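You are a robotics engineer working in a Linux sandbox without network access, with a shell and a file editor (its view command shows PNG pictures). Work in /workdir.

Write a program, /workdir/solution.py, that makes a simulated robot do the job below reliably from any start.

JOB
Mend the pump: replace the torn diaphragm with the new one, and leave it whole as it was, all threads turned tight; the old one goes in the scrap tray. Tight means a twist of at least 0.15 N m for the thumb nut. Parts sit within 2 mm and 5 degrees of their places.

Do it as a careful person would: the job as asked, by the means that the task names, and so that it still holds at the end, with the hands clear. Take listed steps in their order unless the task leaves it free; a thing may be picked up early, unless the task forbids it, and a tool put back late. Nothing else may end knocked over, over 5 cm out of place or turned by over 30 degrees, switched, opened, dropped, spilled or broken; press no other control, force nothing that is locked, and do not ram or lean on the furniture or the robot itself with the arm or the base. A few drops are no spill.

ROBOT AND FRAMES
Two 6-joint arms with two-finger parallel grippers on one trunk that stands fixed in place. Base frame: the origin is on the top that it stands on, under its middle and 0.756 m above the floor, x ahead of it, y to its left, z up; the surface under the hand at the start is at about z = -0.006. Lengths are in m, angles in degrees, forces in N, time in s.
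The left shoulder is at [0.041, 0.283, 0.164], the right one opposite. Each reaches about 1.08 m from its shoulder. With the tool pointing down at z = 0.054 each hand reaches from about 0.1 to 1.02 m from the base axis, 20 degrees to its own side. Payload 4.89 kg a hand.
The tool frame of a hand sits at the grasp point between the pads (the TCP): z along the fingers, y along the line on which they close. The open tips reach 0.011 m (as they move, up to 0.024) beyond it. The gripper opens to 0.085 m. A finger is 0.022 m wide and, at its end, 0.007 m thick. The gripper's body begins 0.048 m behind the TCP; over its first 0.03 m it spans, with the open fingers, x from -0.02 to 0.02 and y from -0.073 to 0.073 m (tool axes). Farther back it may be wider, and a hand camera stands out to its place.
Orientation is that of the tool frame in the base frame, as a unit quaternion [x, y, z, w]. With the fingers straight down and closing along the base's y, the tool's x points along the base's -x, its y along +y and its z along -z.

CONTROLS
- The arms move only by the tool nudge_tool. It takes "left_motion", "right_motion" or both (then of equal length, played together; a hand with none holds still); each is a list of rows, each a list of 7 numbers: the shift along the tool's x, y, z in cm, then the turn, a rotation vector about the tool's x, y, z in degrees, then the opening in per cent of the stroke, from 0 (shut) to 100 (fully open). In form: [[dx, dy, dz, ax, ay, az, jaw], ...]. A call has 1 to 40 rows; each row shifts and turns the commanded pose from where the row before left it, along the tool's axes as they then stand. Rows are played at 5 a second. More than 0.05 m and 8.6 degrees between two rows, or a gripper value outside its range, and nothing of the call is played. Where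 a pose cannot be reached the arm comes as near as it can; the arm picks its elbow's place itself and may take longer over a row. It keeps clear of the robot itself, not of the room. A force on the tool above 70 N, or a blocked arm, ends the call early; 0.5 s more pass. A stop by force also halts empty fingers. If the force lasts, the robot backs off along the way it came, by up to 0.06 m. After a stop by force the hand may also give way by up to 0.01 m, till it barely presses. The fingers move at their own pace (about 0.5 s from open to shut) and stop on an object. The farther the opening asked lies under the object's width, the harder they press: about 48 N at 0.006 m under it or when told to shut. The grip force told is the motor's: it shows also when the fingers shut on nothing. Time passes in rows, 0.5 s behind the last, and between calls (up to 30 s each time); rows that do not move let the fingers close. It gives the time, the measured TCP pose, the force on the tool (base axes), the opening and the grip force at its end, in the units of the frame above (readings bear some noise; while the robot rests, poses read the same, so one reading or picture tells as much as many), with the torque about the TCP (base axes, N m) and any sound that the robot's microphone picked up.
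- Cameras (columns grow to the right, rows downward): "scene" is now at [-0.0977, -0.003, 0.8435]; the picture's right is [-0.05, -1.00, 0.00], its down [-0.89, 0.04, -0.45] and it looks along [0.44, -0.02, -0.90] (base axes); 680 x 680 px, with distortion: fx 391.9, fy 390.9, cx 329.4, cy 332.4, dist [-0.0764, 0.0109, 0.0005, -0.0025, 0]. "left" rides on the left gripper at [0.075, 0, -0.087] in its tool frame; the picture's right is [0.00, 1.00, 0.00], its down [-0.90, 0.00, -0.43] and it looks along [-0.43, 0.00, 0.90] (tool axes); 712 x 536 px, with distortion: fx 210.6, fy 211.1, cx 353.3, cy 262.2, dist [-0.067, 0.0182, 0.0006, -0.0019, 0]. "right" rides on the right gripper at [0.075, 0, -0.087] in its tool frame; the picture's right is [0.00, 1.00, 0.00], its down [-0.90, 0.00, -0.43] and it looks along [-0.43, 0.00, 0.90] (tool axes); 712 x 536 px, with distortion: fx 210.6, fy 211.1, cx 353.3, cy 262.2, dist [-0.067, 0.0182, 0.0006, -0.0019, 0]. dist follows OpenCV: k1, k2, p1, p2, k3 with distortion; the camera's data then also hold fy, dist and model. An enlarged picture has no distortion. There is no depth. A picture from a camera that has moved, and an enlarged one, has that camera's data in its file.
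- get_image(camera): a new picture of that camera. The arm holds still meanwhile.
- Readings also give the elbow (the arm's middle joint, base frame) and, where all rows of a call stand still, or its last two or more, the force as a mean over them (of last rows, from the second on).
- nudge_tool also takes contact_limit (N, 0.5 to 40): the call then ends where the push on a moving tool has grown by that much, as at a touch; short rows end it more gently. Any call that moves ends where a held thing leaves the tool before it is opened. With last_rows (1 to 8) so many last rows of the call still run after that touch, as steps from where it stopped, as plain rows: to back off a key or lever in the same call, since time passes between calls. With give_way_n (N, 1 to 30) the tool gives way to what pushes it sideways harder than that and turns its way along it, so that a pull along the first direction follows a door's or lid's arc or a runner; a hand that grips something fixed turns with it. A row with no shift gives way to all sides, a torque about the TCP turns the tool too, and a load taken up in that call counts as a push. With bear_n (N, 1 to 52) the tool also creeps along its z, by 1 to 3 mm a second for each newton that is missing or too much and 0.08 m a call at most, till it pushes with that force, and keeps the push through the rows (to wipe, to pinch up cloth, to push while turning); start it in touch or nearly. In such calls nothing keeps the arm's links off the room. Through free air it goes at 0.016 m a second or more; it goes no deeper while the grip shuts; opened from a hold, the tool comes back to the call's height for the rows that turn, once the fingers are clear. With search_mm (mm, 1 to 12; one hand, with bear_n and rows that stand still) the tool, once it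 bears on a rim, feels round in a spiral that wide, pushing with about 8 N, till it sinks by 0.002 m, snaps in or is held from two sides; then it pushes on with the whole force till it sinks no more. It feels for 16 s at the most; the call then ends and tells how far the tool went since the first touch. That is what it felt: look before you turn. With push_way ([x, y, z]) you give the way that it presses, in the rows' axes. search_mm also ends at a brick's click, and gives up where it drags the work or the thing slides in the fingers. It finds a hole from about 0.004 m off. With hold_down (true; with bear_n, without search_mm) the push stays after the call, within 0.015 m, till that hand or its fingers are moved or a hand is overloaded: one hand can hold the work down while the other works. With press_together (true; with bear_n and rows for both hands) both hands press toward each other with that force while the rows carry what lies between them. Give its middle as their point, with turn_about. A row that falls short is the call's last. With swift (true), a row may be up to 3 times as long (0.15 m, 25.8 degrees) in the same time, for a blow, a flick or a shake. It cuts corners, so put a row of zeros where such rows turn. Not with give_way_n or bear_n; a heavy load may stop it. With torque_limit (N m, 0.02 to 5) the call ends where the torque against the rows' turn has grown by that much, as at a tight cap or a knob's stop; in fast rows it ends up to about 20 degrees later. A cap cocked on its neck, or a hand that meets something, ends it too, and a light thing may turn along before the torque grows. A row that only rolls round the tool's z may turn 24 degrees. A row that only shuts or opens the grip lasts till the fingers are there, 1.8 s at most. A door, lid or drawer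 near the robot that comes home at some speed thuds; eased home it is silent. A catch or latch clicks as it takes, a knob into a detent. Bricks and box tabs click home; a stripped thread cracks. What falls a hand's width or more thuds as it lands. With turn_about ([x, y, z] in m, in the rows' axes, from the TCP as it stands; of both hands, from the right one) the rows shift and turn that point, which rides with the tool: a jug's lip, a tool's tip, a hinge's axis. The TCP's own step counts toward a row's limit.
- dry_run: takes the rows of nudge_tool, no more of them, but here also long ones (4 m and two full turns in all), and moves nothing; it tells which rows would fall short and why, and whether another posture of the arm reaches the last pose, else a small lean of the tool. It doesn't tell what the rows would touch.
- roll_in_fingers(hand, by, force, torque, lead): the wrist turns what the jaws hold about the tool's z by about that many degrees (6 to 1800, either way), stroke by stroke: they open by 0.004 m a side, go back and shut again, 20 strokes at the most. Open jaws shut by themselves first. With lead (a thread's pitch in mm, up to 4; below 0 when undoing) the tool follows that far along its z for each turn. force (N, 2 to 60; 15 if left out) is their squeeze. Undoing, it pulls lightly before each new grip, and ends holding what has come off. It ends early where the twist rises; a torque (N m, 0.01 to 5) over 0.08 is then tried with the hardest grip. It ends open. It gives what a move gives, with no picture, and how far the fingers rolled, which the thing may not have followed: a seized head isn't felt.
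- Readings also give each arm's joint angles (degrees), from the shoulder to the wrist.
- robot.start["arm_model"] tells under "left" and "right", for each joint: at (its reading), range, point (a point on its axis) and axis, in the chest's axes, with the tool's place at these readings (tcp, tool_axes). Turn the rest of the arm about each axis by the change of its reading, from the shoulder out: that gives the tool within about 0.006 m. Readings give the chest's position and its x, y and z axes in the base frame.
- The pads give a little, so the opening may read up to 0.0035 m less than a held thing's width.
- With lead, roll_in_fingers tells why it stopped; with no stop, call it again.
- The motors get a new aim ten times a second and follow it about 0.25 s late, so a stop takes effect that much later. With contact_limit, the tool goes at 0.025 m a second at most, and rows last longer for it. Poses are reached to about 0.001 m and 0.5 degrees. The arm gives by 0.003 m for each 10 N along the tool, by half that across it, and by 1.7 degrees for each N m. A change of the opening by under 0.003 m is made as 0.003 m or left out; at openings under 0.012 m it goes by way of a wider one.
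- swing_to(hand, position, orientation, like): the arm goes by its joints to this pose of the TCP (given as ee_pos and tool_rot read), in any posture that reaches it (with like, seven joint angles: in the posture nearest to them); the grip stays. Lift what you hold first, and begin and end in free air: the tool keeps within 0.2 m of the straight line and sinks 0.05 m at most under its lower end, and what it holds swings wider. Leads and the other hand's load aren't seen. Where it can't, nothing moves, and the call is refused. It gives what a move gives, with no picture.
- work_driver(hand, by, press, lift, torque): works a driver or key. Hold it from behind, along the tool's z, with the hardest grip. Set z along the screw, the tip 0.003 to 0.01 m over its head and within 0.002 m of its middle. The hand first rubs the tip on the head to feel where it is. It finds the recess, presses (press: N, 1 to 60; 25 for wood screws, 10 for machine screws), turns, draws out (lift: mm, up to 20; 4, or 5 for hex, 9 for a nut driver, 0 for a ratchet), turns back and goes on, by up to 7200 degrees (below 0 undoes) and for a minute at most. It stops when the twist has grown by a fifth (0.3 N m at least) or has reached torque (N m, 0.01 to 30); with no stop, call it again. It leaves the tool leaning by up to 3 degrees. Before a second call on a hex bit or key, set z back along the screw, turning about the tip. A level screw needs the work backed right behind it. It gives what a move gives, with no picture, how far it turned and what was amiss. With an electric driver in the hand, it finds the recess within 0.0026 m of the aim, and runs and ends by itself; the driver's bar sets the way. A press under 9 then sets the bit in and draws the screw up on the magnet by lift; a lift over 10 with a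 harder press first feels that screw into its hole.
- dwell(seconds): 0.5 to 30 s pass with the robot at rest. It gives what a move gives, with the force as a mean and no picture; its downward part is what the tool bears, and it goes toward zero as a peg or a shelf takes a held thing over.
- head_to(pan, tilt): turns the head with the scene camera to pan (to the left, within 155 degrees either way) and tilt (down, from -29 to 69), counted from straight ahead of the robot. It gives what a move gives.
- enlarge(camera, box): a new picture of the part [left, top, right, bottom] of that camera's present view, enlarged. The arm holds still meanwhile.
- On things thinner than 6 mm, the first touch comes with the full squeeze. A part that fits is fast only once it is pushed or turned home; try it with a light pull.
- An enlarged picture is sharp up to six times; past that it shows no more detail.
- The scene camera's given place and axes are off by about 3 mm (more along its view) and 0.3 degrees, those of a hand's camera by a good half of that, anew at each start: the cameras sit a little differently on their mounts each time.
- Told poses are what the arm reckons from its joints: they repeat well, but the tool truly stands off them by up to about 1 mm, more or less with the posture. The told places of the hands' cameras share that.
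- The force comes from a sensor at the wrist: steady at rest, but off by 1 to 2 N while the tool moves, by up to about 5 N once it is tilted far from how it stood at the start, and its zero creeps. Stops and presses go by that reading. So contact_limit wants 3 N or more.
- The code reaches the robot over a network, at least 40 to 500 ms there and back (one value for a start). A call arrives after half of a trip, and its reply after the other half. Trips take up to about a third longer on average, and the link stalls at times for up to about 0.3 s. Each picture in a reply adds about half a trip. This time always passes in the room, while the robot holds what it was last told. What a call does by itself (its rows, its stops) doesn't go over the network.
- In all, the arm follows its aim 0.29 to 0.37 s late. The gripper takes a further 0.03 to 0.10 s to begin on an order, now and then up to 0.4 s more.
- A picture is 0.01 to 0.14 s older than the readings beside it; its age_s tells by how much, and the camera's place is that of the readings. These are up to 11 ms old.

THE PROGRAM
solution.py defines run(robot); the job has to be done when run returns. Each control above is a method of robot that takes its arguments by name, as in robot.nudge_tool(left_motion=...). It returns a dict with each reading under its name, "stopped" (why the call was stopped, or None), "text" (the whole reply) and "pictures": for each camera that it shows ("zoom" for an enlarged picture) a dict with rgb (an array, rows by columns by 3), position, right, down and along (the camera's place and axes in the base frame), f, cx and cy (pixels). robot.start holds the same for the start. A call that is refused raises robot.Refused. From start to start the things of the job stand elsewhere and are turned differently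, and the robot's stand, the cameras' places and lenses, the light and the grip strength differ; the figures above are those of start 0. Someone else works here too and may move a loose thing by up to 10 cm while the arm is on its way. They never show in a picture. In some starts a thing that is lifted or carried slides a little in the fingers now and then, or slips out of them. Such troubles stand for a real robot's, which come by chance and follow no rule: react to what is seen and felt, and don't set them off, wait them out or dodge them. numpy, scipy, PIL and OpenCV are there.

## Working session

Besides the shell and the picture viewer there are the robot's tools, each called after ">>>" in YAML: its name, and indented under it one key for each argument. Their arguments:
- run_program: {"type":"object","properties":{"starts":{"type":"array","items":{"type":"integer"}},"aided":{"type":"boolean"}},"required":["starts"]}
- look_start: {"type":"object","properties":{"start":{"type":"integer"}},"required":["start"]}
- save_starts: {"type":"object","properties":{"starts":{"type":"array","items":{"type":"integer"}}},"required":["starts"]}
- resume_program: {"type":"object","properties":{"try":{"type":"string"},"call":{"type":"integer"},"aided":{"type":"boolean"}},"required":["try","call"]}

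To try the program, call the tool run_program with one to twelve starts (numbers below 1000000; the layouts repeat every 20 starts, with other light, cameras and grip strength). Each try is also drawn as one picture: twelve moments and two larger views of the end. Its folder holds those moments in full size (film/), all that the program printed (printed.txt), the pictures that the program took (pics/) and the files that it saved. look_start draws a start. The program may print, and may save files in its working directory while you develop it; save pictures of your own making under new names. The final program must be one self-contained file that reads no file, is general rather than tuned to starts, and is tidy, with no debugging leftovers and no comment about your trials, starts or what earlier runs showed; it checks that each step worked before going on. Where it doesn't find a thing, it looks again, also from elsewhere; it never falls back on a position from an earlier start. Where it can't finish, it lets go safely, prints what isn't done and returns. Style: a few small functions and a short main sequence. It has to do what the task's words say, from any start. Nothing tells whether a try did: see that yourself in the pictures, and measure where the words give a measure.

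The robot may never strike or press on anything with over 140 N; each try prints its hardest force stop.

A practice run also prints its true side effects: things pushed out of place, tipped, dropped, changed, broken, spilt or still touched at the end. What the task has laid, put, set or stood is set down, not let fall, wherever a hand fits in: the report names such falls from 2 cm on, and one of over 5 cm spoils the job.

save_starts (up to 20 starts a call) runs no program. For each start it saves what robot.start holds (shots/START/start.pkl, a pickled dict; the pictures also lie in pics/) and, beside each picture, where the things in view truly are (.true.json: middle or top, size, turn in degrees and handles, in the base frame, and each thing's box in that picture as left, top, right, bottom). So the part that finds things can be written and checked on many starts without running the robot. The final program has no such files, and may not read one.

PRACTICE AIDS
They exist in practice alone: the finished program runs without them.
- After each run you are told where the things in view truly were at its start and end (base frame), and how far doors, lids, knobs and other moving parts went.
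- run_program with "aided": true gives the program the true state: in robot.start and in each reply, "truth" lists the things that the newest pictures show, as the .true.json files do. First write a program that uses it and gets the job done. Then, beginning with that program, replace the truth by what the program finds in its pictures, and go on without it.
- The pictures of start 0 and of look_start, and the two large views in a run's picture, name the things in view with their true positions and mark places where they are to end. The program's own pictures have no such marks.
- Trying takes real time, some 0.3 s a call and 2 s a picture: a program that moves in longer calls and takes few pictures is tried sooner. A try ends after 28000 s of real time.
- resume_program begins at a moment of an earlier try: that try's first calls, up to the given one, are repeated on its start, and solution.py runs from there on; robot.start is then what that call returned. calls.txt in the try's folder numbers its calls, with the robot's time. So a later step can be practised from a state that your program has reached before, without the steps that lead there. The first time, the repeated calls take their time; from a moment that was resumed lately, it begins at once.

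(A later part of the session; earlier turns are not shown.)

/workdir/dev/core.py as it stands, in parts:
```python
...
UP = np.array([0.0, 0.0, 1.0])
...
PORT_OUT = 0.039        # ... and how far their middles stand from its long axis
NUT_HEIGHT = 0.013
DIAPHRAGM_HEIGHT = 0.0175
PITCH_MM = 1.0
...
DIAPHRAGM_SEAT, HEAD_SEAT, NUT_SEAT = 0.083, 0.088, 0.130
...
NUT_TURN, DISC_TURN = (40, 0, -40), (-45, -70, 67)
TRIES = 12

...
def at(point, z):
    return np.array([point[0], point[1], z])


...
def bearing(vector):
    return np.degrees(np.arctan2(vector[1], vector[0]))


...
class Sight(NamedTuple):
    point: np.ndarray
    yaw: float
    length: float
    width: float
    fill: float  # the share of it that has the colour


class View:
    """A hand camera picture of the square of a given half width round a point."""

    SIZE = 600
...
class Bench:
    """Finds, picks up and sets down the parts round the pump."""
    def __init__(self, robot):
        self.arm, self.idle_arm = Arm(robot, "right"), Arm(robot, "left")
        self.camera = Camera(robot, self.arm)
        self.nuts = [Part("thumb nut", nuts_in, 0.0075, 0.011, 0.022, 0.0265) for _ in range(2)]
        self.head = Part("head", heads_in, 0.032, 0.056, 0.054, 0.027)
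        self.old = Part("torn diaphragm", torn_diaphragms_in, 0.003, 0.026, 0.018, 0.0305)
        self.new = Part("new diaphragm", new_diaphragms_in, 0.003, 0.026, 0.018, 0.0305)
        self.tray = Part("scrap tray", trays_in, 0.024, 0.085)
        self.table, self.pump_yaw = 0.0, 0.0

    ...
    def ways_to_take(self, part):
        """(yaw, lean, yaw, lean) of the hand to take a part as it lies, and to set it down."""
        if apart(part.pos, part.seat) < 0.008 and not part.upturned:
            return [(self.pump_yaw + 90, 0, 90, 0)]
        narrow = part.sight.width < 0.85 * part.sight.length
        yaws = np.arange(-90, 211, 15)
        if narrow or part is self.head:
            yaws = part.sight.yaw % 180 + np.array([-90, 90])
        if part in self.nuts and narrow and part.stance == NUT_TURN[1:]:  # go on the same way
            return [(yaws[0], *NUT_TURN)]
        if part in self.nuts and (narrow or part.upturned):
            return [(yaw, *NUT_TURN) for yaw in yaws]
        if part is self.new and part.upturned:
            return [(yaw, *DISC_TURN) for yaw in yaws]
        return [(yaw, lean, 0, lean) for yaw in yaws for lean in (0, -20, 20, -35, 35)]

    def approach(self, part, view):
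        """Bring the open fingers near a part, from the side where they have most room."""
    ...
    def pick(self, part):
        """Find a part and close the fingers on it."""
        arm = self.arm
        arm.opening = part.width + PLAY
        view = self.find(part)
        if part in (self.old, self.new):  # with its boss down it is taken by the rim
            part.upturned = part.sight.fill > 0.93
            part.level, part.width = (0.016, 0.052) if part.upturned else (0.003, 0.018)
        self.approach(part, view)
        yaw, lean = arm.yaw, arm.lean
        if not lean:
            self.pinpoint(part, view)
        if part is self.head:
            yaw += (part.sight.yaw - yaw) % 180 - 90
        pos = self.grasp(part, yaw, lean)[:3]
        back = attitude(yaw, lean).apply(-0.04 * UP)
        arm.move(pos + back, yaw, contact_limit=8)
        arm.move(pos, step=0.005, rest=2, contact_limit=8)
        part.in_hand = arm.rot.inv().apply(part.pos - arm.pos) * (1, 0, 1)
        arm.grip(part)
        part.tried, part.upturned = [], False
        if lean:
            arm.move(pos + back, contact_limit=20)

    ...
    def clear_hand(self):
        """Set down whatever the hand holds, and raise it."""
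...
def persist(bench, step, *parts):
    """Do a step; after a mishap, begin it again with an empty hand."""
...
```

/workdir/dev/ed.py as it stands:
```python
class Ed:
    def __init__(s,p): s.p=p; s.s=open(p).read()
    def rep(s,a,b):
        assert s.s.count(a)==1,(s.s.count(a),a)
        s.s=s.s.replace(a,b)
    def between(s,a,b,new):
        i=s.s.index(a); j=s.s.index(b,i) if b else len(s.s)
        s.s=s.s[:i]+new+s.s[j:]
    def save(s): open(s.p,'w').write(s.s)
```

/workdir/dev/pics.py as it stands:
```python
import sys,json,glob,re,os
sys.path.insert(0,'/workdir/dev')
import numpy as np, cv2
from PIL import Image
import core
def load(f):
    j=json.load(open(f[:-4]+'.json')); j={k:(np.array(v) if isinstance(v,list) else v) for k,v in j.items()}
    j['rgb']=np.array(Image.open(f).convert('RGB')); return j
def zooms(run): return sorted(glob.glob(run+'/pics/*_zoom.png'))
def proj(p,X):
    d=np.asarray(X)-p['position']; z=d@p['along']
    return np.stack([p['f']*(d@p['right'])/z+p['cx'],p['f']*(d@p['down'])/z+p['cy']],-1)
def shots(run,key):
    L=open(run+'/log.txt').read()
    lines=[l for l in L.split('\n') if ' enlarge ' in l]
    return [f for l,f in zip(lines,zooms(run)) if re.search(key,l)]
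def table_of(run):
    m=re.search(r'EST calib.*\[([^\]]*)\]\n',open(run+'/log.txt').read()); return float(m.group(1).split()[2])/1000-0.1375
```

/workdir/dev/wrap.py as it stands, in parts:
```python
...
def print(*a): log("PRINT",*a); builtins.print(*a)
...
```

>>> run_program:
  starts: [320,322,324,326,328,329,333,335,337,344]
  aided: true

```text
start 320: the program ran to its end; ended at 813 s after 301 calls; force stops 0; side effects: none; picture: runs/039_start320/film.png
truly, at the start (base frame, m): new diaphragm middle [0.256, 0.145, 0.006], turned 3.0 degrees; valve plate middle [0.236, -0.002, 0.096], turned -96.0 degrees; head cover middle [0.245, -0.003, 0.117], turned -96.0 degrees; thumb nut middle [0.239, 0.035, 0.134], turned -96.0 degrees; thumb nut middle [0.232, -0.04, 0.134], turned -96.0 degrees; scrap top [0.352, -0.16, 0.001], turned -100.0 degrees; leaflet middle [0.565, 0.295, 0.13], turned -101.0 degrees; scrap tray middle [0.352, -0.16, 0.01], turned -100.0 degrees
truly, at the end (base frame, m): new diaphragm middle [0.256, 0.145, 0.006], turned 3.0 degrees; valve plate middle [0.266, -0.078, 0.047], turned -92.0 degrees; inlet valve middle [0.126, -0.131, 0.004], turned -24.0 degrees; outlet valve middle [0.231, -0.12, 0.004], turned -25.0 degrees; head cover middle [0.178, -0.175, 0.016], turned 52.0 degrees; thumb nut middle [0.516, -0.167, 0.004], turned -92.0 degrees; torn diaphragm middle [0.236, -0.002, 0.089], turned -96.0 degrees; scrap top [0.352, -0.16, 0.001], turned -100.0 degrees; scrap tray middle [0.352, -0.16, 0.01], turned -100.0 degrees
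Trying again: the head has slipped out of the fingers.
Trying again: the head has moved.
Trying again: the head has moved.
Trying again: the head has moved.
Trying again: the head has moved.
Trying again: the head has moved.
Trying again: the head has moved.
Trying again: the head has moved.
Trying again: the head has moved.
Trying again: the head has moved.
Trying again: the head has moved.
Trying again: the head has moved.
Stopped: 12 tries failed. Not done: lift the head off; scrap the torn diaphragm; fit the new diaphragm; put the head back; fit and tighten the second nut; fit and tighten the first nut.

start 322: the program ran to its end; ended at 1090 s after 337 calls; force stops 0; side effects: none; picture: runs/039_start322/film.png
truly, at the start (base frame, m): new diaphragm middle [0.359, 0.085, 0.006], turned 107.0 degrees; valve plate middle [0.256, -0.019, 0.096], turned -88.0 degrees; head cover middle [0.266, -0.019, 0.117], turned -88.0 degrees; thumb nut middle [0.255, 0.019, 0.134], turned -88.0 degrees; thumb nut middle [0.257, -0.057, 0.134], turned -88.0 degrees; scrap top [0.301, -0.202, 0.001], turned -63.0 degrees; leaflet middle [0.573, 0.278, 0.13], turned -79.0 degrees; scrap tray middle [0.301, -0.202, 0.01], turned -63.0 degrees
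truly, at the end (base frame, m): new diaphragm middle [0.306, 0.052, 0.006], turned 84.0 degrees; valve plate middle [0.385, -0.393, 0.008], turned -88.0 degrees; head cover middle [0.395, -0.393, 0.029], turned -88.0 degrees; thumb nut middle [0.477, -0.272, 0.004], turned -83.0 degrees; thumb nut middle [0.462, -0.169, 0.004], turned -87.0 degrees; torn diaphragm middle [0.301, -0.204, 0.01], turned 150.0 degrees; scrap top [0.301, -0.202, 0.001], turned -63.0 degrees; scrap tray middle [0.301, -0.202, 0.01], turned -63.0 degrees
Trying again: the torn diaphragm has slipped out of the fingers.
Trying again: the torn diaphragm had to be taken aslant.
Trying again: the torn diaphragm has slipped out of the fingers.
Trying again: the new diaphragm has slipped out of the fingers.
Trying again: the new diaphragm has slipped out of the fingers.
Trying again: the new diaphragm had to be taken aslant.
Trying again: the new diaphragm has slipped out of the fingers.
Stopped: the new diaphragm was not found. Not done: fit the new diaphragm; put the head back; fit and tighten the second nut; fit and tighten the first nut.

start 324: the program ran to its end; ended at 1394 s after 352 calls; force stops 0; side effects: none; picture: runs/039_start324/film.png
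truly, at the start (base frame, m): new diaphragm middle [0.368, 0.155, 0.003], turned 153.0 degrees; valve plate middle [0.223, 0.03, 0.093], turned -96.0 degrees; head cover middle [0.233, 0.029, 0.114], turned -96.0 degrees; thumb nut middle [0.227, 0.068, 0.131], turned -96.0 degrees; thumb nut middle [0.219, -0.008, 0.131], turned -96.0 degrees; scrap top [0.323, -0.151, -0.002], turned -58.0 degrees; leaflet middle [0.579, 0.188, 0.127], turned -101.0 degrees; scrap tray middle [0.323, -0.151, 0.007], turned -58.0 degrees
truly, at the end (base frame, m): new diaphragm middle [0.223, 0.031, 0.086], turned 119.0 degrees; valve plate middle [0.224, 0.03, 0.093], turned -96.0 degrees; head cover middle [0.233, 0.029, 0.114], turned -96.0 degrees; thumb nut middle [0.227, 0.068, 0.131], turned -20.0 degrees; thumb nut middle [0.219, -0.008, 0.131], turned 165.0 degrees; torn diaphragm middle [0.323, -0.152, 0.007], turned -108.0 degrees; scrap top [0.323, -0.151, -0.002], turned -58.0 degrees; scrap tray middle [0.323, -0.151, 0.007], turned -58.0 degrees
Trying again: the thumb nut has slipped out of the fingers.
Trying again: the torn diaphragm has slipped out of the fingers.
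Trying again: the thumb nut has slipped out of the fingers.
Trying again: the thumb nut has slipped out of the fingers.
Trying again: the thumb nut had to be taken aslant.
The pump is mended and both nuts are tight.

start 326: the program ran to its end; ended at 810 s after 283 calls; force stops 0; side effects: dp nut0 on the floor; picture: runs/039_start326/film.png
truly, at the start (base frame, m): new diaphragm middle [0.278, 0.201, 0.007], turned -82.0 degrees; valve plate middle [0.224, 0.016, 0.097], turned -97.0 degrees; head cover middle [0.234, 0.015, 0.118], turned -97.0 degrees; thumb nut middle [0.229, 0.054, 0.134], turned -97.0 degrees; thumb nut middle [0.22, -0.022, 0.134], turned -97.0 degrees; scrap top [0.35, -0.218, 0.002], turned -129.0 degrees; leaflet middle [0.501, 0.322, 0.131], turned -82.0 degrees; scrap tray middle [0.35, -0.218, 0.01], turned -129.0 degrees
truly, at the end (base frame, m): new diaphragm middle [0.278, 0.201, 0.007], turned -82.0 degrees; valve plate middle [0.224, 0.016, 0.097], turned -97.0 degrees; head cover middle [0.234, 0.015, 0.118], turned -97.0 degrees; thumb nut middle [0.205, -0.149, 0.004], turned -93.0 degrees; scrap top [0.354, -0.221, 0.002], turned -129.0 degrees; scrap tray middle [0.354, -0.221, 0.01], turned -129.0 degrees
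Trying again: the thumb nut has slipped out of the fingers.
Trying again: the thumb nut is not the right way up.
Trying again: the hand met something on its way.
Trying again: the thumb nut had to be taken aslant.
Trying again: the thumb nut has slipped out of the fingers.
Stopped: the thumb nut was not found. Not done: take the second nut off; lift the head off; scrap the torn diaphragm; fit the new diaphragm; put the head back; fit and tighten the second nut; fit and tighten the first nut.

start 328: the program ran to its end; ended at 1331 s after 346 calls; force stops 0; side effects: none; picture: runs/039_start328/film.png
truly, at the start (base frame, m): new diaphragm middle [0.272, 0.167, 0.0], turned 108.0 degrees; valve plate middle [0.182, 0.069, 0.09], turned -88.0 degrees; head cover middle [0.191, 0.07, 0.111], turned -88.0 degrees; thumb nut middle [0.181, 0.107, 0.128], turned -88.0 degrees; thumb nut middle [0.183, 0.031, 0.128], turned -88.0 degrees; scrap top [0.375, -0.153, -0.005], turned -77.0 degrees; leaflet middle [0.47, 0.365, 0.124], turned -75.0 degrees; scrap tray middle [0.375, -0.153, 0.004], turned -77.0 degrees
truly, at the end (base frame, m): new diaphragm middle [0.181, 0.069, 0.083], turned 83.0 degrees; valve plate middle [0.182, 0.07, 0.09], turned -89.0 degrees; head cover middle [0.191, 0.07, 0.111], turned -89.0 degrees; thumb nut middle [0.181, 0.107, 0.128], turned 0.0 degrees; thumb nut middle [0.183, 0.031, 0.128], turned -6.0 degrees; torn diaphragm middle [0.374, -0.153, 0.004], turned -103.0 degrees; scrap top [0.375, -0.153, -0.005], turned -77.0 degrees; scrap tray middle [0.375, -0.153, 0.004], turned -77.0 degrees
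Trying again: the thumb nut has slipped out of the fingers.
Trying again: the thumb nut has slipped out of the fingers.
Trying again: the torn diaphragm has slipped out of the fingers.
Trying again: the fingers did not close on the new diaphragm.
Trying again: the thumb nut has slipped out of the fingers.
The pump is mended and both nuts are tight.

start 329: the program ran to its end; ended at 1143 s after 259 calls; force stops 0; side effects: none; picture: runs/039_start329/film.png
truly, at the start (base frame, m): new diaphragm middle [0.156, 0.108, 0.004], turned -13.0 degrees; valve plate middle [0.263, 0.076, 0.094], turned -93.0 degrees; head cover middle [0.272, 0.075, 0.115], turned -93.0 degrees; thumb nut middle [0.265, 0.114, 0.132], turned -93.0 degrees; thumb nut middle [0.261, 0.038, 0.132], turned -93.0 degrees; scrap top [0.25, -0.124, -0.001], turned -175.0 degrees; leaflet middle [0.56, 0.217, 0.128], turned -101.0 degrees
truly, at the end (base frame, m): new diaphragm middle [0.263, 0.075, 0.087], turned 29.0 degrees; valve plate middle [0.263, 0.076, 0.094], turned -93.0 degrees; head cover middle [0.273, 0.075, 0.115], turned -93.0 degrees; thumb nut middle [0.265, 0.114, 0.132], turned 4.0 degrees; thumb nut middle [0.261, 0.038, 0.132], turned -73.0 degrees; torn diaphragm middle [0.25, -0.124, 0.008], turned -90.0 degrees; scrap top [0.25, -0.124, -0.001], turned -175.0 degrees; scrap tray middle [0.25, -0.124, 0.008], turned -175.0 degrees; leaflet middle [0.56, 0.217, 0.128], turned -101.0 degrees
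Trying again: the new diaphragm is not where it was expected.
The pump is mended and both nuts are tight.

start 333: the program ran to its end; ended at 929 s after 294 calls; force stops 0; side effects: none; picture: runs/039_start333/film.png
truly, at the start (base frame, m): new diaphragm middle [0.293, 0.207, 0.004], turned -70.0 degrees; valve plate middle [0.269, -0.027, 0.094], turned -95.0 degrees; head cover middle [0.279, -0.028, 0.115], turned -95.0 degrees; thumb nut middle [0.272, 0.011, 0.131], turned -95.0 degrees; thumb nut middle [0.266, -0.065, 0.131], turned -95.0 degrees; scrap top [0.396, -0.213, -0.001], turned -111.0 degrees; leaflet middle [0.585, 0.165, 0.128], turned -107.0 degrees; scrap tray middle [0.396, -0.213, 0.007], turned -111.0 degrees
truly, at the end (base frame, m): new diaphragm middle [0.293, 0.207, 0.004], turned -70.0 degrees; valve plate middle [0.269, -0.027, 0.094], turned -95.0 degrees; head cover middle [0.279, -0.028, 0.115], turned -95.0 degrees; thumb nut middle [0.553, -0.418, 0.001], turned 37.0 degrees; thumb nut middle [0.565, -0.146, 0.001], turned -88.0 degrees; scrap top [0.396, -0.213, -0.001], turned -111.0 degrees; scrap tray middle [0.396, -0.213, 0.007], turned -111.0 degrees
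Trying again: the thumb nut has slipped out of the fingers.
Trying again: the thumb nut has slipped out of the fingers.
Trying again: the thumb nut had to be taken aslant.
Trying again: the thumb nut is not the right way up.
Trying again: the thumb nut had to be taken aslant.
Trying again: the thumb nut has slipped out of the fingers.
Trying again: the thumb nut is not the right way up.
Trying again: the thumb nut had to be taken aslant.
Trying again: the thumb nut has slipped out of the fingers.
Trying again: the thumb nut had to be taken aslant.
Trying again: the thumb nut is not the right way up.
Trying again: the thumb nut had to be taken aslant.
Trying again: the thumb nut had to be taken aslant.
Stopped: 12 tries failed. Not done: take the second nut off; lift the head off; scrap the torn diaphragm; fit the new diaphragm; put the head back; fit and tighten the second nut; fit and tighten the first nut.

start 335: the program ran to its end; ended at 1391 s after 370 calls; force stops 0; side effects: dp torn was dropped, not set down; picture: runs/039_start335/film.png
truly, at the start (base frame, m): new diaphragm middle [0.121, 0.058, 0.008], turned 142.0 degrees; valve plate middle [0.242, 0.037, 0.099], turned -90.0 degrees; head cover middle [0.252, 0.037, 0.12], turned -90.0 degrees; thumb nut middle [0.243, 0.075, 0.136], turned -90.0 degrees; thumb nut middle [0.242, -0.001, 0.136], turned -90.0 degrees; scrap top [0.353, -0.181, 0.004], turned -88.0 degrees; leaflet middle [0.5, 0.343, 0.132], turned -103.0 degrees; scrap tray middle [0.353, -0.181, 0.012], turned -88.0 degrees
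truly, at the end (base frame, m): new diaphragm middle [0.242, 0.037, 0.091], turned -106.0 degrees; valve plate middle [0.242, 0.038, 0.099], turned -90.0 degrees; head cover middle [0.252, 0.038, 0.12], turned -90.0 degrees; thumb nut middle [0.243, 0.075, 0.136], turned 7.0 degrees; thumb nut middle [0.242, -0.001, 0.136], turned -15.0 degrees; torn diaphragm middle [0.354, -0.18, 0.012], turned -146.0 degrees; scrap top [0.353, -0.181, 0.004], turned -88.0 degrees; scrap tray middle [0.353, -0.181, 0.012], turned -88.0 degrees
Trying again: the torn diaphragm has slipped out of the fingers.
Trying again: the torn diaphragm has slipped out of the fingers.
Trying again: the torn diaphragm has slipped out of the fingers.
Trying again: the new diaphragm has slipped out of the fingers.
Trying again: the new diaphragm had to be taken aslant.
Trying again: the new diaphragm has slipped out of the fingers.
Trying again: the thumb nut has slipped out of the fingers.
The pump is mended and both nuts are tight.

start 337: the program ran to its end; ended at 1284 s after 326 calls; force stops 0; side effects: dp torn was dropped, not set down; picture: runs/039_start337/film.png
truly, at the start (base frame, m): new diaphragm middle [0.126, 0.258, 0.005], turned 110.0 degrees; valve plate middle [0.233, 0.034, 0.096], turned -87.0 degrees; head cover middle [0.242, 0.035, 0.117], turned -87.0 degrees; thumb nut middle [0.231, 0.072, 0.133], turned -87.0 degrees; thumb nut middle [0.235, -0.004, 0.133], turned -87.0 degrees; scrap top [0.188, -0.18, 0.001], turned -103.0 degrees; leaflet middle [0.428, 0.366, 0.129], turned -79.0 degrees
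truly, at the end (base frame, m): new diaphragm middle [0.233, 0.034, 0.088], turned 113.0 degrees; valve plate middle [0.233, 0.035, 0.096], turned -87.0 degrees; head cover middle [0.242, 0.035, 0.117], turned -87.0 degrees; thumb nut middle [0.231, 0.072, 0.133], turned -13.0 degrees; thumb nut middle [0.235, -0.004, 0.133], turned 74.0 degrees; torn diaphragm middle [0.187, -0.179, 0.009], turned 14.0 degrees; scrap top [0.188, -0.18, 0.001], turned -103.0 degrees; scrap tray middle [0.188, -0.18, 0.009], turned -103.0 degrees
Trying again: the torn diaphragm has slipped out of the fingers.
Trying again: the thumb nut has slipped out of the fingers.
Trying again: the thumb nut had to be taken aslant.
The pump is mended and both nuts are tight.

start 344: the program ran to its end; ended at 1259 s after 378 calls; force stops 0; side effects: none; picture: runs/039_start344/film.png
truly, at the start (base frame, m): new diaphragm middle [0.368, 0.155, 0.004], turned 153.0 degrees; valve plate middle [0.223, 0.03, 0.094], turned -96.0 degrees; head cover middle [0.233, 0.029, 0.115], turned -96.0 degrees; thumb nut middle [0.227, 0.068, 0.131], turned -96.0 degrees; thumb nut middle [0.219, -0.008, 0.131], turned -96.0 degrees; scrap top [0.323, -0.151, -0.001], turned -58.0 degrees; leaflet middle [0.579, 0.188, 0.127], turned -101.0 degrees; scrap tray middle [0.323, -0.151, 0.007], turned -58.0 degrees
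truly, at the end (base frame, m): new diaphragm middle [0.224, 0.029, 0.087], turned 117.0 degrees; valve plate middle [0.223, 0.031, 0.094], turned -96.0 degrees; head cover middle [0.233, 0.03, 0.115], turned -96.0 degrees; thumb nut middle [0.303, -0.099, 0.01], turned 47.0 degrees; thumb nut middle [0.488, -0.134, 0.001], turned -96.0 degrees; torn diaphragm middle [0.307, -0.162, 0.008], turned -75.0 degrees; scrap top [0.309, -0.162, -0.001], turned -43.0 degrees; scrap tray middle [0.309, -0.162, 0.007], turned -43.0 degrees
Trying again: the thumb nut has slipped out of the fingers.
Trying again: the thumb nut has slipped out of the fingers.
Trying again: the thumb nut has slipped out of the fingers.
Trying again: the fingers did not close on the thumb nut.
Trying again: the fingers did not close on the thumb nut.
Trying again: the fingers did not close on the thumb nut.
Trying again: the fingers did not close on the thumb nut.
Trying again: the fingers did not close on the thumb nut.
Trying again: the fingers did not close on the thumb nut.
Trying again: the fingers did not close on the thumb nut.
Trying again: the fingers did not close on the thumb nut.
Trying again: the fingers did not close on the thumb nut.
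Trying again: the fingers did not close on the thumb nut.
Trying again: the fingers did not close on the thumb nut.
Stopped: 12 tries failed. Not done: fit and tighten the second nut; fit and tighten the first nut.
```

```bash
cd /workdir && for s in 335 337; do echo == $s; grep "torn\|scrap>lay>sink\|scrap>lay>release" runs/039_start$s/log.txt | cut -c1-200; done; echo == 322; grep "DROP new\|find new" runs/039_start322/log.txt | cut -c1-200; grep "END new" runs/039_start322/log.txt; echo == 344; grep "DROP thumb\|find thumb\|pick>grip>jaws" runs/039_start344/log.txt | tail -37 | head -12 | cut -c1-170; grep "END thumb" runs/039_start344/log.txt; echo == 326;  grep "DROP thumb\|find thumb\|PRINT" runs/039_start326/log.txt | cut -c1-170
```

```text
== 335
EST find torn diaphragm [242.3  39.   82.4] err [ 0.3  2.  -0.6] (0, -90.0) [90.  53.3 52.7 86.4]
EST pick torn diaphragm [242.1  38.9  82.4] err [ 0.1  1.9 -0.6] (0, -90.0) [141.3  52.9  52.8  82.8]
DROP torn diaphragm from [ 322.1 -115.7  185.8] [('torn diaphragm', [0.301, -0.077, 0.008], -90.0, 0)]
PRINT Trying again: the torn diaphragm has slipped out of the fingers.
EST find torn diaphragm [301.1 -74.8  -0.6] err [ 0.1  2.2 -0.6] (0, -90.0) [135.   52.1  52.1  86.2]
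EST pick torn diaphragm [300.4 -75.7  -0.6] err [ 0.4  0.3 -0.6] (0, -90.0) [90.  52.9 52.6 86.2]
DROP torn diaphragm from [300.2 -75.5 148.7] [('torn diaphragm', [0.3, -0.076, 0.008], -86.0, 0)]
PRINT Trying again: the torn diaphragm has slipped out of the fingers.
EST find torn diaphragm [300.1 -74.7  -0.6] err [ 0.1  1.3 -0.6] (0, -86.0) [180.   52.1  51.6  86.3]
EST pick torn diaphragm [299.7 -75.6  -0.6] err [ 0.7  0.4 -0.6] (0, -86.0) [18.4 52.9 52.6 86.3]
DROP torn diaphragm from [ 353.2 -179.1  184.1] [('torn diaphragm', [0.355, -0.182, 0.012], -56.0, 0)]
PRINT Trying again: the torn diaphragm has slipped out of the fingers.
EST find torn diaphragm [ 355.6 -180.4   -0.6] err [ 0.6  1.6 -4.6] (0, -56.0) [90.  51.6 51.6 86.5]
EST pick torn diaphragm [ 355.7 -180.8    4.5] err [0.7 1.2 0.5] (0, -56.0) [180.   53.5  53.4  86. ]
203 749.5 scrap>lay>sink [ 354.1 -180.1   35. ] [90.2  0.2  0. ] F [0.2 0.  0. ] Tz 0.01 gap 17.6 in [-0.2  0.1 31. ] 0 stopped in row 17 CONTACT 
204 750.9 scrap>lay>release>jaws [ 354.1 -180.1   34.9] [90.2  0.2  0. ] F [ 0.1 -0.3 -0.2] Tz 0.01 gap 34.4   
END torn diaphragm [0.354, -0.18, 0.012] -146.0 0
== 337
EST find torn diaphragm [233.   34.8  79.6] err [ 0.   0.8 -0.4] (0, -87.0) [90.  52.7 52.1 85.1]
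EST pick torn diaphragm [232.8  35.   79.6] err [ 0.8  1.  -0.4] (0, -87.0) [180.   53.1  52.4  81.9]
DROP torn diaphragm from [ 187.4 -180.2  137. ] [('torn diaphragm', [0.188, -0.18, 0.009], -90.0, 0)]
PRINT Trying again: the torn diaphragm has slipped out of the fingers.
EST find torn diaphragm [ 187.8 -179.5   -3.4] err [-0.2  0.5 -4.4] (0, -90.0) [180.   52.1  51.6  84.9]
EST pick torn diaphragm [ 187.5 -179.6    1.4] err [-0.5  0.4  0.4] (0, -90.0) [180.   54.   53.4  85.4]
167 649.5 scrap>lay>sink [ 187.3 -179.6   31.2] [89.8  0.   0. ] F [0.7 0.3 0.8] Tz -0.01 gap 17.8 in [-0.6  0.3 30.2] 0 stopped in row 17 CONTACT 
168 650.8 scrap>lay>release>jaws [ 187.2 -179.6   31.1] [89.8  0.   0. ] F [0.1 0.  0.4] Tz -0.01 gap 34.4   
END torn diaphragm [0.187, -0.179, 0.009] 14.0 0
== 322
EST find new diaphragm [359.4  85.   -3.1] err [ 0.4  0.  -0.1] (0, 107.0) [ 0. 51. 51. 85.]
EST find new diaphragm [359.4  85.   -3.1] err [ 0.4 -0.  -0.1] (0, 107.0) [ 0. 51. 51. 85.]
DROP new diaphragm from [325.3  50.8 181.8] [('new diaphragm', [0.343, 0.069, 0.006], 135.0, 0)]
EST find new diaphragm [343.   69.1  -3.1] err [-0.   0.1 -0.1] (0, 135.0) [ 0. 51. 51. 85.]
DROP new diaphragm from [313.4  39.  182.3] [('new diaphragm', [0.325, 0.051, 0.006], 173.0, 0)]
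EST find new diaphragm [326.   50.4  -3.1] err [ 1.  -0.6 -0.1] (0, 173.0) [ 0. 52. 52. 85.]
DROP new diaphragm from [325.4  69.5 317. ] [('new diaphragm', [0.306, 0.052, 0.006], 84.0, 180)]
END new diaphragm [0.306, 0.052, 0.006] 84.0 180
== 344
213 801.0 fit_head>pick>grip>jaws [ 355.1 -374.8   23.1] [84.2  0.1  0.1] F [-2.1  0.4 -0.3] Tz -0.06 gap 54.0   
EST find thumb nut [ 443.5 -269.5   -5.1] err [ 0.5 -0.5 -0.1] (0, -39.0) [180.   22.7  22.1  99.1]
237 861.0 fit_nut>pick>grip>jaws [ 443.4 -269.3   22.4] [90.   0.   0.2] F [-1.1  0.1 -1. ] Tz 0.0 gap 21.6   
DROP thumb nut from [ 360.1 -141.   177.8] [('thumb nut', [0.329, -0.092, 0.01], 39.0, 90), ('thumb nut', [0.488, -0.134, 0.001], -96.0, 0)]
EST find thumb nut [328.4 -91.2  -5.1] err [-0.6  0.8  0.9] (90, 39.0) [39.8 19.8 13.8 95.6]
254 903.3 fit_nut>pick>grip>jaws [334.9 -98.   24.1] [-50.6  40.   -0.4] F [-1.  -1.1  5. ] Tz -0.23 gap 24.9   
255 905.2 fit_nut>pick>grip>jaws [334.9 -98.   24.1] [-50.6  40.   -0.6] F [-3.1  0.  -0.2] Tz -0.21 gap 37.5   
EST find thumb nut [326.1 -90.7  -5.1] err [-0.9  0.3 -2.1] (90, 39.0) [40.9 19.3 14.1 94.2]
266 938.2 fit_nut>pick>grip>jaws [332.6 -98.2  24. ] [-49.8  40.   -0.3] F [-1.8 -2.2  5.6] Tz -0.33 gap 25.2   
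267 940.5 fit_nut>pick>grip>jaws [332.5 -98.2  23.9] [-50.2  39.9  -0.6] F [-3.  -1.1 -0.2] Tz -0.27 gap 37.5   
EST find thumb nut [323.6 -90.7  -5.1] err [-0.4  0.3 -1.1] (90, 39.0) [39.8 19.7 14.  94.1]
278 973.4 fit_nut>pick>grip>jaws [329.5 -97.7  23.9] [-50.3  40.3  -0.5] F [-2.2 -1.7  6.8] Tz -0.33 gap 25.2   
END thumb nut [0.303, -0.099, 0.01] 47.0 90
END thumb nut [0.488, -0.134, 0.001] -96.0 0
== 326
EST find thumb nut [220.3 -23.1 127.8] err [ 0.3 -1.1 -0.2] (0, -97.0) [45.  22.  22.  98.1]
EST find thumb nut [229.4  53.2 127.8] err [ 0.4 -0.8 -0.2] (0, -97.0) [45.  22.  22.  98.5]
DROP thumb nut from [374.3 -47.2 179.5] [('thumb nut', [0.285, -0.191, 0.004], -17.0, 180), ('thumb nut', [0.205, -0.149, 0.004], -93.0, 0)]
PRINT Trying again: the thumb nut has slipped out of the fingers.
EST find thumb nut [ 285.5 -192.2   -2.2] err [ 0.5 -1.2 -0.2] (180, -17.0) [135.   23.2  22.8  98.9]
PRINT Trying again: the thumb nut is not the right way up.
EST find thumb nut [ 285.5 -192.    -2.2] err [ 0.5 -1.  -0.2] (180, -17.0) [143.1  23.3  23.   98.4]
PRINT Trying again: the hand met something on its way.
EST find thumb nut [ 285.6 -192.3   -2.2] err [ 0.6 -1.3 -0.2] (180, -17.0) [180.   23.8  22.7  98.6]
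PRINT Trying again: the thumb nut had to be taken aslant.
PRINT Trying again: the thumb nut has slipped out of the fingers.
PRINT Stopped: the thumb nut was not found. Not done: take the second nut off; lift the head off; scrap the torn diaphragm; fit the new diaphragm; put the head back; fit 
```

```bash
cd /workdir && cat > /tmp/e.py <<'EOF'
import sys; sys.path.insert(0,'dev')
from ed import Ed
e=Ed('dev/core.py')
e.rep('TRIES = 12','TRIES = 16')
e.rep('NUT_HEIGHT = 0.013\n','NUT_WIDTH, NUT_HEIGHT = 0.022, 0.013\n')
e.rep('0.0075, 0.011, 0.022, 0.0265) for _ in range(2)]','''0.0075, 0.011, NUT_WIDTH, 0.0265)
                     for _ in range(2)]''')
e.rep('''    fill: float  # the share of it that has the colour
''','''    fill: float  # the share of it that has the colour

    @property
    def narrow(self):
        return self.width < 0.85 * self.length
''')
e.between('        narrow = part.sight.width','        if part is self.new and part.upturned','''        yaws = np.arange(-90, 211, 15)
        if part.sight.narrow or part is self.head:
            yaws = part.sight.yaw % 180 + np.array([-90, 90])
        if part in self.nuts and part.width == NUT_HEIGHT:
            return [(yaw - 90, lean, 0, lean) for yaw in yaws for lean in (-10, 10, -35, 35)]
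        if part in self.nuts and (part.sight.narrow or part.upturned):
            half_turned = part.sight.narrow and part.stance == NUT_TURN[1:] and not part.tried
            return [(yaw, *NUT_TURN) for yaw in (yaws[:1] if half_turned else yaws)]
''')
e.rep('''        self.approach(part, view)
''','''        elif part in self.nuts:  # on its rim and hard to get at, it is taken by the faces
            part.width = NUT_HEIGHT if part.sight.narrow and len(part.tried) % 2 else NUT_WIDTH
        self.approach(part, view)
''')
e.save()
EOF
python3 /tmp/e.py; cat > dev/t_resume.py <<'EOF'
def main(robot):
    r=robot.get_image(camera="right"); robot.start=dict(robot.dwell(seconds=0.5)); robot.start["pictures"]=r["pictures"]
    robot.start["arm_model"]={"right":{"point":[[0.06,-0.42,0.]]},"left":{"point":[[0.06,0.42,0.]]}}
    b=Bench(robot); b.camera.mount=np.r_[np.array(CAL[0])/1000,np.radians(CAL[1])]
    first,second=np.array(NUTS)/1000; b.table=first[2]-NUT_SEAT; b.pump_yaw=bearing(np.cross(second-first,UP))
    middle=at((first+second)/2,b.table)
    for p,s in zip([*b.nuts,b.head,b.old,b.new],[first,second,middle+HEAD_SEAT*UP]+[middle+DIAPHRAGM_SEAT*UP]*2): p.seat=p.pos=s
    try: test(b)
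    except Unfinished as e: print(e)
EOF
grep "EST calib\|EST pick thumb" runs/039_start344/log.txt | cut -c1-120 | head -4; grep -n "EST find thumb nut \[328.4" -B7 runs/039_start344/log.txt | cut -c1-80 | head -3; grep " 87[0-9]\.[0-9] s" runs/039_start344/calls.txt
```

```text
EST calib [ 0.5 -0.9  1.5] [0.02, -0.18, 0.18] res [-0.25, 0.03, 0.23, -0.1, -0.06, -0.07, 0.05, 0.07, 0.02, 0.07] [219.
EST pick thumb nut [219.5  -7.5 124.9] err [ 0.5  0.5 -0.1] (0, -96.0) [84.6 26.7 22.4 90.6]
EST pick thumb nut [227.3  68.  124.9] err [ 0.3 -0.  -0.1] (0, -96.0) [82.9 27.3 22.5 90.5]
EST pick thumb nut [309.7 -60.1  -5.1] err [-0.3 -0.1 -0.1] (0, -19.0) [130.7  24.8  24.   84.1]
273-242 enlarge fit_nut>pick>find>locate>look>view 2.24 times; it has an f, cx a
274-243 875.3 fit_nut>pick>find>locate>look>travel [ 360.5 -140.5  315. ] [89.9 
275-244 enlarge fit_nut>pick>find>locate>look>view 2.73 times; it has an f, cx a
240 870.8 s nudge_tool
241 873.3 s nudge_tool
242 873.5 s enlarge
243 875.3 s nudge_tool
244 875.6 s enlarge
245 877.8 s nudge_tool
246 878.0 s enlarge
247 879.9 s nudge_tool
```

```bash
cd /workdir && (cat dev/core.py dev/wrap.py dev/t_resume.py; cat <<'EOF'
CAL=[0.5,-0.9,1.5],[0.02,-0.18,0.18]; NUTS=[219.5,-7.5,124.9],[227.3,68.,124.9]
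def test(b):
    b.nuts[0].pos=np.array([0.488,-0.134,b.table]); b.nuts[1].pos=np.array([0.36,-0.141,b.table])
    persist(b,fit_nut,b.nuts[1]); b.clear_hand(); print("done")
EOF
) > solution.py
```

```text
(no output)
```

>>> resume_program:
  try: "039_start344"
  call: 241
  aided: true

```text
start 344: the program crashed; ended at 873 s after 0 calls; force stops 0; side effects: none; picture: runs/040_start344/film.png
truly, at the start (base frame, m): new diaphragm middle [0.368, 0.155, 0.004], turned 153.0 degrees; valve plate middle [0.223, 0.03, 0.094], turned -96.0 degrees; head cover middle [0.233, 0.029, 0.115], turned -96.0 degrees; thumb nut middle [0.227, 0.068, 0.131], turned -96.0 degrees; thumb nut middle [0.219, -0.008, 0.131], turned -96.0 degrees; scrap top [0.323, -0.151, -0.001], turned -58.0 degrees; leaflet middle [0.579, 0.188, 0.127], turned -101.0 degrees; scrap tray middle [0.323, -0.151, 0.007], turned -58.0 degrees
truly, at the end (base frame, m): new diaphragm middle [0.224, 0.029, 0.087], turned 117.0 degrees; valve plate middle [0.223, 0.031, 0.094], turned -96.0 degrees; head cover middle [0.233, 0.03, 0.115], turned -96.0 degrees; thumb nut middle [0.329, -0.092, 0.01], turned 39.0 degrees; thumb nut middle [0.488, -0.134, 0.001], turned -96.0 degrees; torn diaphragm middle [0.324, -0.151, 0.008], turned -90.0 degrees; scrap top [0.323, -0.151, -0.001], turned -58.0 degrees; scrap tray middle [0.323, -0.151, 0.007], turned -58.0 degrees; leaflet middle [0.579, 0.188, 0.127], turned -101.0 degrees
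Traceback (most recent call last):
  File "solution.py", line 925, in run
    spy=Spy(robot)
  File "solution.py", line 873, in __init__
    def __init__(s,robot): s.r=robot; s.start=robot.start; s.Refused=robot.Refused; s.n=0; s.bench=None; s.fuse=None; s.drops={}; s.rng=np.random.default_rng(int(robot.start["pictures"]["right"]["rgb"].sum()))
                                                                                                                                                                  ~~~~~~~~~~~~~~~~~~~~~~~^^^^^^^^^
KeyError: 'right'
```

```bash
cd /workdir && sed -i 's/int(robot.start\["pictures"\]\["right"\]\["rgb"\].sum())/int(sum(p["rgb"].sum() for p in robot.start["pictures"].values()))/' dev/wrap.py solution.py
```

```text
(no output)
```

>>> resume_program:
  try: "039_start344"
  call: 241
  aided: true

```text
start 344: the program ran to its end; ended at 1354 s after 166 calls; force stops 0; side effects: dp scrap is still touched; picture: runs/041_start344/film.png
truly, at the start (base frame, m): new diaphragm middle [0.368, 0.155, 0.004], turned 153.0 degrees; valve plate middle [0.223, 0.03, 0.094], turned -96.0 degrees; head cover middle [0.233, 0.029, 0.115], turned -96.0 degrees; thumb nut middle [0.227, 0.068, 0.131], turned -96.0 degrees; thumb nut middle [0.219, -0.008, 0.131], turned -96.0 degrees; scrap top [0.323, -0.151, -0.001], turned -58.0 degrees; leaflet middle [0.579, 0.188, 0.127], turned -101.0 degrees; scrap tray middle [0.323, -0.151, 0.007], turned -58.0 degrees
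truly, at the end (base frame, m): new diaphragm middle [0.224, 0.029, 0.087], turned 117.0 degrees; valve plate middle [0.223, 0.031, 0.094], turned -96.0 degrees; head cover middle [0.233, 0.03, 0.115], turned -96.0 degrees; thumb nut middle [0.325, -0.089, 0.01], turned 38.0 degrees; thumb nut middle [0.488, -0.134, 0.001], turned -96.0 degrees; torn diaphragm middle [0.33, -0.159, 0.008], turned -81.0 degrees; scrap top [0.328, -0.157, -0.001], turned -51.0 degrees; scrap tray middle [0.328, -0.157, 0.007], turned -51.0 degrees; leaflet middle [0.579, 0.188, 0.127], turned -101.0 degrees
Trying again: the fingers did not close on the thumb nut.
Trying again: the fingers did not close on the thumb nut.
Trying again: the hand met something on its way.
Trying again: the hand met something on its way.
Trying again: the hand met something on its way.
Trying again: a pose is out of reach.
Trying again: the hand met something on its way.
Trying again: the hand met something on its way.
Trying again: the hand met something on its way.
Trying again: the hand met something on its way.
Trying again: the hand met something on its way.
Trying again: a pose is out of reach.
Trying again: the hand met something on its way.
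Trying again: a pose is out of reach.
Trying again: the hand met something on its way.
Trying again: the hand met something on its way.
16 tries failed
```

```bash
cd /workdir && r=$(ls -d runs/*start344 | tail -1); grep "find thumb\|grip>jaws\|PRINT\|lay>sink" $r/log.txt | cut -c1-170 | head -30
```

```text
EST find thumb nut [328.5 -91.1  -5.1] err [-0.5  0.9  0.9] (90, 39.0) [38.7 20.  13.3 94.4]
17 908.0 test>fit_nut>pick>grip>jaws [335.3 -98.5  24.3] [-51.5  40.1  -0.4] F [-2.6 -2.6  4.7] Tz -0.21 gap 24.4   
18 909.9 test>fit_nut>pick>grip>jaws [335.3 -98.5  24.3] [-51.5  40.1  -0.4] F [-2.9 -0.4 -0.3] Tz -0.24 gap 37.5   
PRINT Trying again: the fingers did not close on the thumb nut.
EST find thumb nut [326.6 -90.9  -5.1] err [-0.4  1.1 -2.1] (90, 38.0) [38.2 19.3 13.5 95.2]
29 945.8 test>fit_nut>pick>grip>jaws [323.5 -92.9  24.7] [-141.8   10.1    0.1] F [-2.3 -0.7  0.9] Tz 0.01 gap 16.0   
30 947.7 test>fit_nut>pick>grip>jaws [323.5 -93.   24.7] [-141.9   10.     0.1] F [-1.1 -0.1 -0.9] Tz -0.04 gap 29.1   
PRINT Trying again: the fingers did not close on the thumb nut.
EST find thumb nut [327.  -91.7  -5.1] err [-0.   0.3 -2.1] (90, 38.0) [38.2 19.8 12.6 96.3]
PRINT Trying again: the hand met something on its way.
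EST find thumb nut [326.7 -91.   -5.1] err [-0.3  0.  -2.1] (90, 38.0) [38.7 19.7 12.7 94.5]
PRINT Trying again: the hand met something on its way.
EST find thumb nut [326.6 -91.   -5.1] err [-0.4 -0.  -2.1] (90, 38.0) [37.9 19.9 12.7 95.1]
PRINT Trying again: the hand met something on its way.
EST find thumb nut [326.6 -91.   -5.1] err [-0.4  0.  -2.1] (90, 38.0) [37.6 20.  12.8 95.2]
PRINT Trying again: a pose is out of reach.
EST find thumb nut [326.6 -91.1  -5.1] err [-0.4 -0.1 -2.1] (90, 38.0) [38.2 19.8 12.7 95.5]
PRINT Trying again: the hand met something on its way.
EST find thumb nut [326.1 -90.1  -5.1] err [-0.9 -0.1 -2.1] (90, 38.0) [36.9 19.8 12.8 95.8]
PRINT Trying again: the hand met something on its way.
EST find thumb nut [326.1 -90.2  -5.1] err [-0.9 -0.2 -2.1] (90, 38.0) [37.6 19.9 12.7 96.2]
PRINT Trying again: the hand met something on its way.
EST find thumb nut [325.7 -89.8  -5.1] err [-0.3  0.2 -2.1] (90, 38.0) [36.9 19.8 12.8 95.8]
PRINT Trying again: the hand met something on its way.
EST find thumb nut [325.6 -89.7  -5.1] err [-0.4  0.3 -2.1] (90, 38.0) [38.7 19.6 12.7 94.8]
PRINT Trying again: the hand met something on its way.
EST find thumb nut [325.5 -89.3  -5.1] err [-0.5 -0.3 -2.1] (90, 38.0) [36.9 19.9 12.8 95.2]
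PRINT Trying again: a pose is out of reach.
EST find thumb nut [325.5 -89.3  -5.1] err [-0.5 -0.3 -2.1] (90, 38.0) [36.9 20.1 12.7 94.7]
PRINT Trying again: the hand met something on its way.
```

```bash
cd /workdir && r=runs/041_start344; grep -v "enlarge\|dry_run\|locate" $r/log.txt | sed -n '22,60p' | cut -c1-210; grep -v "^END" $r/log.txt | tail -4 | cut -c1-200; cat > /tmp/c.py <<'EOF'
import sys; sys.path.insert(0,'dev')
from pics import *
T=[]
for f in zooms('runs/041_start344')[2:5]:
    p=load(f); u,v=proj(p,[0.329,-0.092,0.005]).astype(int); T.append(cv2.resize(p['rgb'][v-90:v+90,u-90:u+90],(300,300)))
Image.fromarray(np.hstack(T)).save('/tmp/pale.png')
EOF
python3 /tmp/c.py
```

```text
EST find thumb nut [327.  -91.7  -5.1] err [-0.   0.3 -2.1] (90, 38.0) [38.2 19.8 12.6 96.3]
37 966.3 test>fit_nut>pick>approach>travel [ 352.4 -124.5  315. ] [-51.8  40.   -0.3] F [-3.2 -0.2 -0.3] Tz -0.26 gap 38.4   
38 977.9 test>fit_nut>pick>approach>travel [ 351.8 -123.7   61. ] [-52.1  39.9  -0.2] F [-2.5  0.1 -0.5] Tz -0.17 gap 38.4   
39 979.1 test>fit_nut>pick [ 347.8 -119.    53.2] [-52.   39.9  -0.4] F [-3.4 -0.3  0.1] Tz -0.26 gap 38.4   
40 981.6 test>fit_nut>pick [ 336.3 -103.8   31. ] [-51.9  40.   -0.4] F [-3.  -1.2  0.5] Tz -0.35 gap 38.4  stopped in row 9 CONTACT 
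PRINT Trying again: the hand met something on its way.
41 984.1 test>clear_hand [ 334.9 -106.   314.6] [-51.8  40.    0.2] F [-3.4 -0.8 -0.1] Tz -0.32 gap 38.4   
EST find thumb nut [326.7 -91.   -5.1] err [-0.3  0.  -2.1] (90, 38.0) [38.7 19.7 12.7 94.5]
47 995.0 test>fit_nut>pick>approach>travel [335.6 -84.3 314.6] [38.4 10.   0.1] F [-0.3  1.  -0.9] Tz 0.0 gap 29.1   
48 1005.9 test>fit_nut>pick>approach>travel [336.4 -83.5  72.3] [38.6 10.1  0.1] F [ 0.   1.2 -0.4] Tz 0.02 gap 29.1   
49 1007.1 test>fit_nut>pick [334.4 -84.2  62.1] [38.6 10.1  0.1] F [-0.7  0.9 -0.7] Tz 0.01 gap 29.1   
50 1009.1 test>fit_nut>pick [331.8 -86.2  45.2] [38.6 10.  -0. ] F [-1.   1.   1.4] Tz 0.0 gap 29.1  stopped in row 6 CONTACT 
PRINT Trying again: the hand met something on its way.
51 1011.4 test>clear_hand [331.5 -86.6 314.4] [38.6  9.9  0.1] F [-0.9  1.  -1.3] Tz 0.02 gap 29.1   
EST find thumb nut [326.6 -91.   -5.1] err [-0.4 -0.  -2.1] (90, 38.0) [37.9 19.9 12.7 95.1]
57 1022.4 test>fit_nut>pick>approach>travel [ 352.  -123.7  314.9] [-52.3  40.2  -0.2] F [-3.3  0.4 -0.5] Tz -0.22 gap 38.4   
58 1033.9 test>fit_nut>pick>approach>travel [ 351.7 -123.3   60. ] [-52.2  40.1  -0.1] F [-3.3 -0.3 -0.2] Tz -0.26 gap 38.4   
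59 1035.2 test>fit_nut>pick [ 347.8 -118.7   52.8] [-52.2  40.2  -0.2] F [-3.3 -0.2  0.6] Tz -0.26 gap 38.4   
60 1037.7 test>fit_nut>pick [ 335.9 -103.3   31.4] [-52.1  40.2  -0.3] F [-2.5 -1.3  0.9] Tz -0.23 gap 38.4  stopped in row 9 CONTACT 
PRINT Trying again: the hand met something on its way.
61 1040.2 test>clear_hand [ 334.6 -104.1  314.8] [-52.2  39.9   0.1] F [-3.2  0.2 -1.4] Tz -0.22 gap 38.4   
EST find thumb nut [326.6 -91.   -5.1] err [-0.4  0.  -2.1] (90, 38.0) [37.6 20.  12.8 95.2]
67 1051.4 test>fit_nut>pick>approach>travel [ 296.7 -114.   314.7] [ 37.6 -35.4   0.1] F [-1.3 -1.5 -1.4] Tz -0.01 gap 29.1   
68 1061.2 test>fit_nut>pick>approach>travel [ 297.4 -113.6   92.5] [ 37.7 -35.3   0.1] F [-1.4 -0.6 -1.4] Tz -0.07 gap 29.1   {'right hand out of reach, approached as far as the arm can': "row 29 (row 29: the a
PRINT Trying again: a pose is out of reach.
69 1063.3 test>clear_hand [ 297.4 -113.1  314.8] [ 37.7 -35.3   0.1] F [-2.7 -1.  -2.2] Tz -0.13 gap 29.1   
EST find thumb nut [326.6 -91.1  -5.1] err [-0.4 -0.1 -2.1] (90, 38.0) [38.2 19.8 12.7 95.5]
75 1074.5 test>fit_nut>pick>approach>travel [ 352.6 -122.7  314.8] [-52.4  40.2  -0.5] F [-4.2  0.3 -0.8] Tz -0.3 gap 38.4   
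76 1086.0 test>fit_nut>pick>approach>travel [ 351.7 -122.9   60.6] [-52.5  40.2  -0.4] F [-2.7 -0.5 -1.1] Tz -0.22 gap 38.4   
77 1087.3 test>fit_nut>pick [ 347.7 -118.1   53.1] [-52.1  39.8  -0.1] F [-3.1  0.  -0.2] Tz -0.22 gap 38.4   
78 1089.9 test>fit_nut>pick [ 335.9 -102.5   31.2] [-52.2  39.8  -0.3] F [-3.   0.3  0.4] Tz -0.24 gap 38.4  stopped in row 9 CONTACT 
PRINT Trying again: the hand met something on its way.
79 1092.4 test>clear_hand [ 335.3 -104.3  314.2] [-52.1  39.7  -0. ] F [-3.5  0.  -0.5] Tz -0.26 gap 38.4   
EST find thumb nut [326.1 -90.1  -5.1] err [-0.9 -0.1 -2.1] (90, 38.0) [36.9 19.8 12.8 95.8]
85 1108.4 test>fit_nut>pick>approach>travel [335.1 -85.4 314.3] [-142.6   -9.9   -0.6] F [-1.   0.5 -0.1] Tz 0.02 gap 29.1   
86 1119.4 test>fit_nut>pick>approach>travel [335.7 -84.7  72.1] [-142.6  -10.    -0.4] F [-1.2 -0.1 -0.7] Tz 0.01 gap 29.1   
87 1120.9 test>fit_nut>pick [334.4 -85.7  61.5] [-142.6  -10.    -0.4] F [-0.5  0.4 -1.4] Tz 0.01 gap 29.1   
88 1122.8 test>fit_nut>pick [332.1 -87.2  45.3] [-142.6   -9.9   -0.3] F [-0.5  1.5  0.8] Tz 0.03 gap 29.1  stopped in row 6 CONTACT 
PRINT Trying again: the hand met something on its way.
164 1351.7 test>fit_nut>pick [332.9 -83.1  62.2] [36.9 10.1  0.1] F [-1.   0.9 -0.1] Tz 0.04 gap 29.1   
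165 1353.7 test>fit_nut>pick [330.4 -84.8  44.9] [36.9  9.9 -0.1] F [-1.3  1.4  1. ] Tz 0.01 gap 29.1  stopped in row 7 CONTACT 
PRINT Trying again: the hand met something on its way.
PRINT 16 tries failed
```

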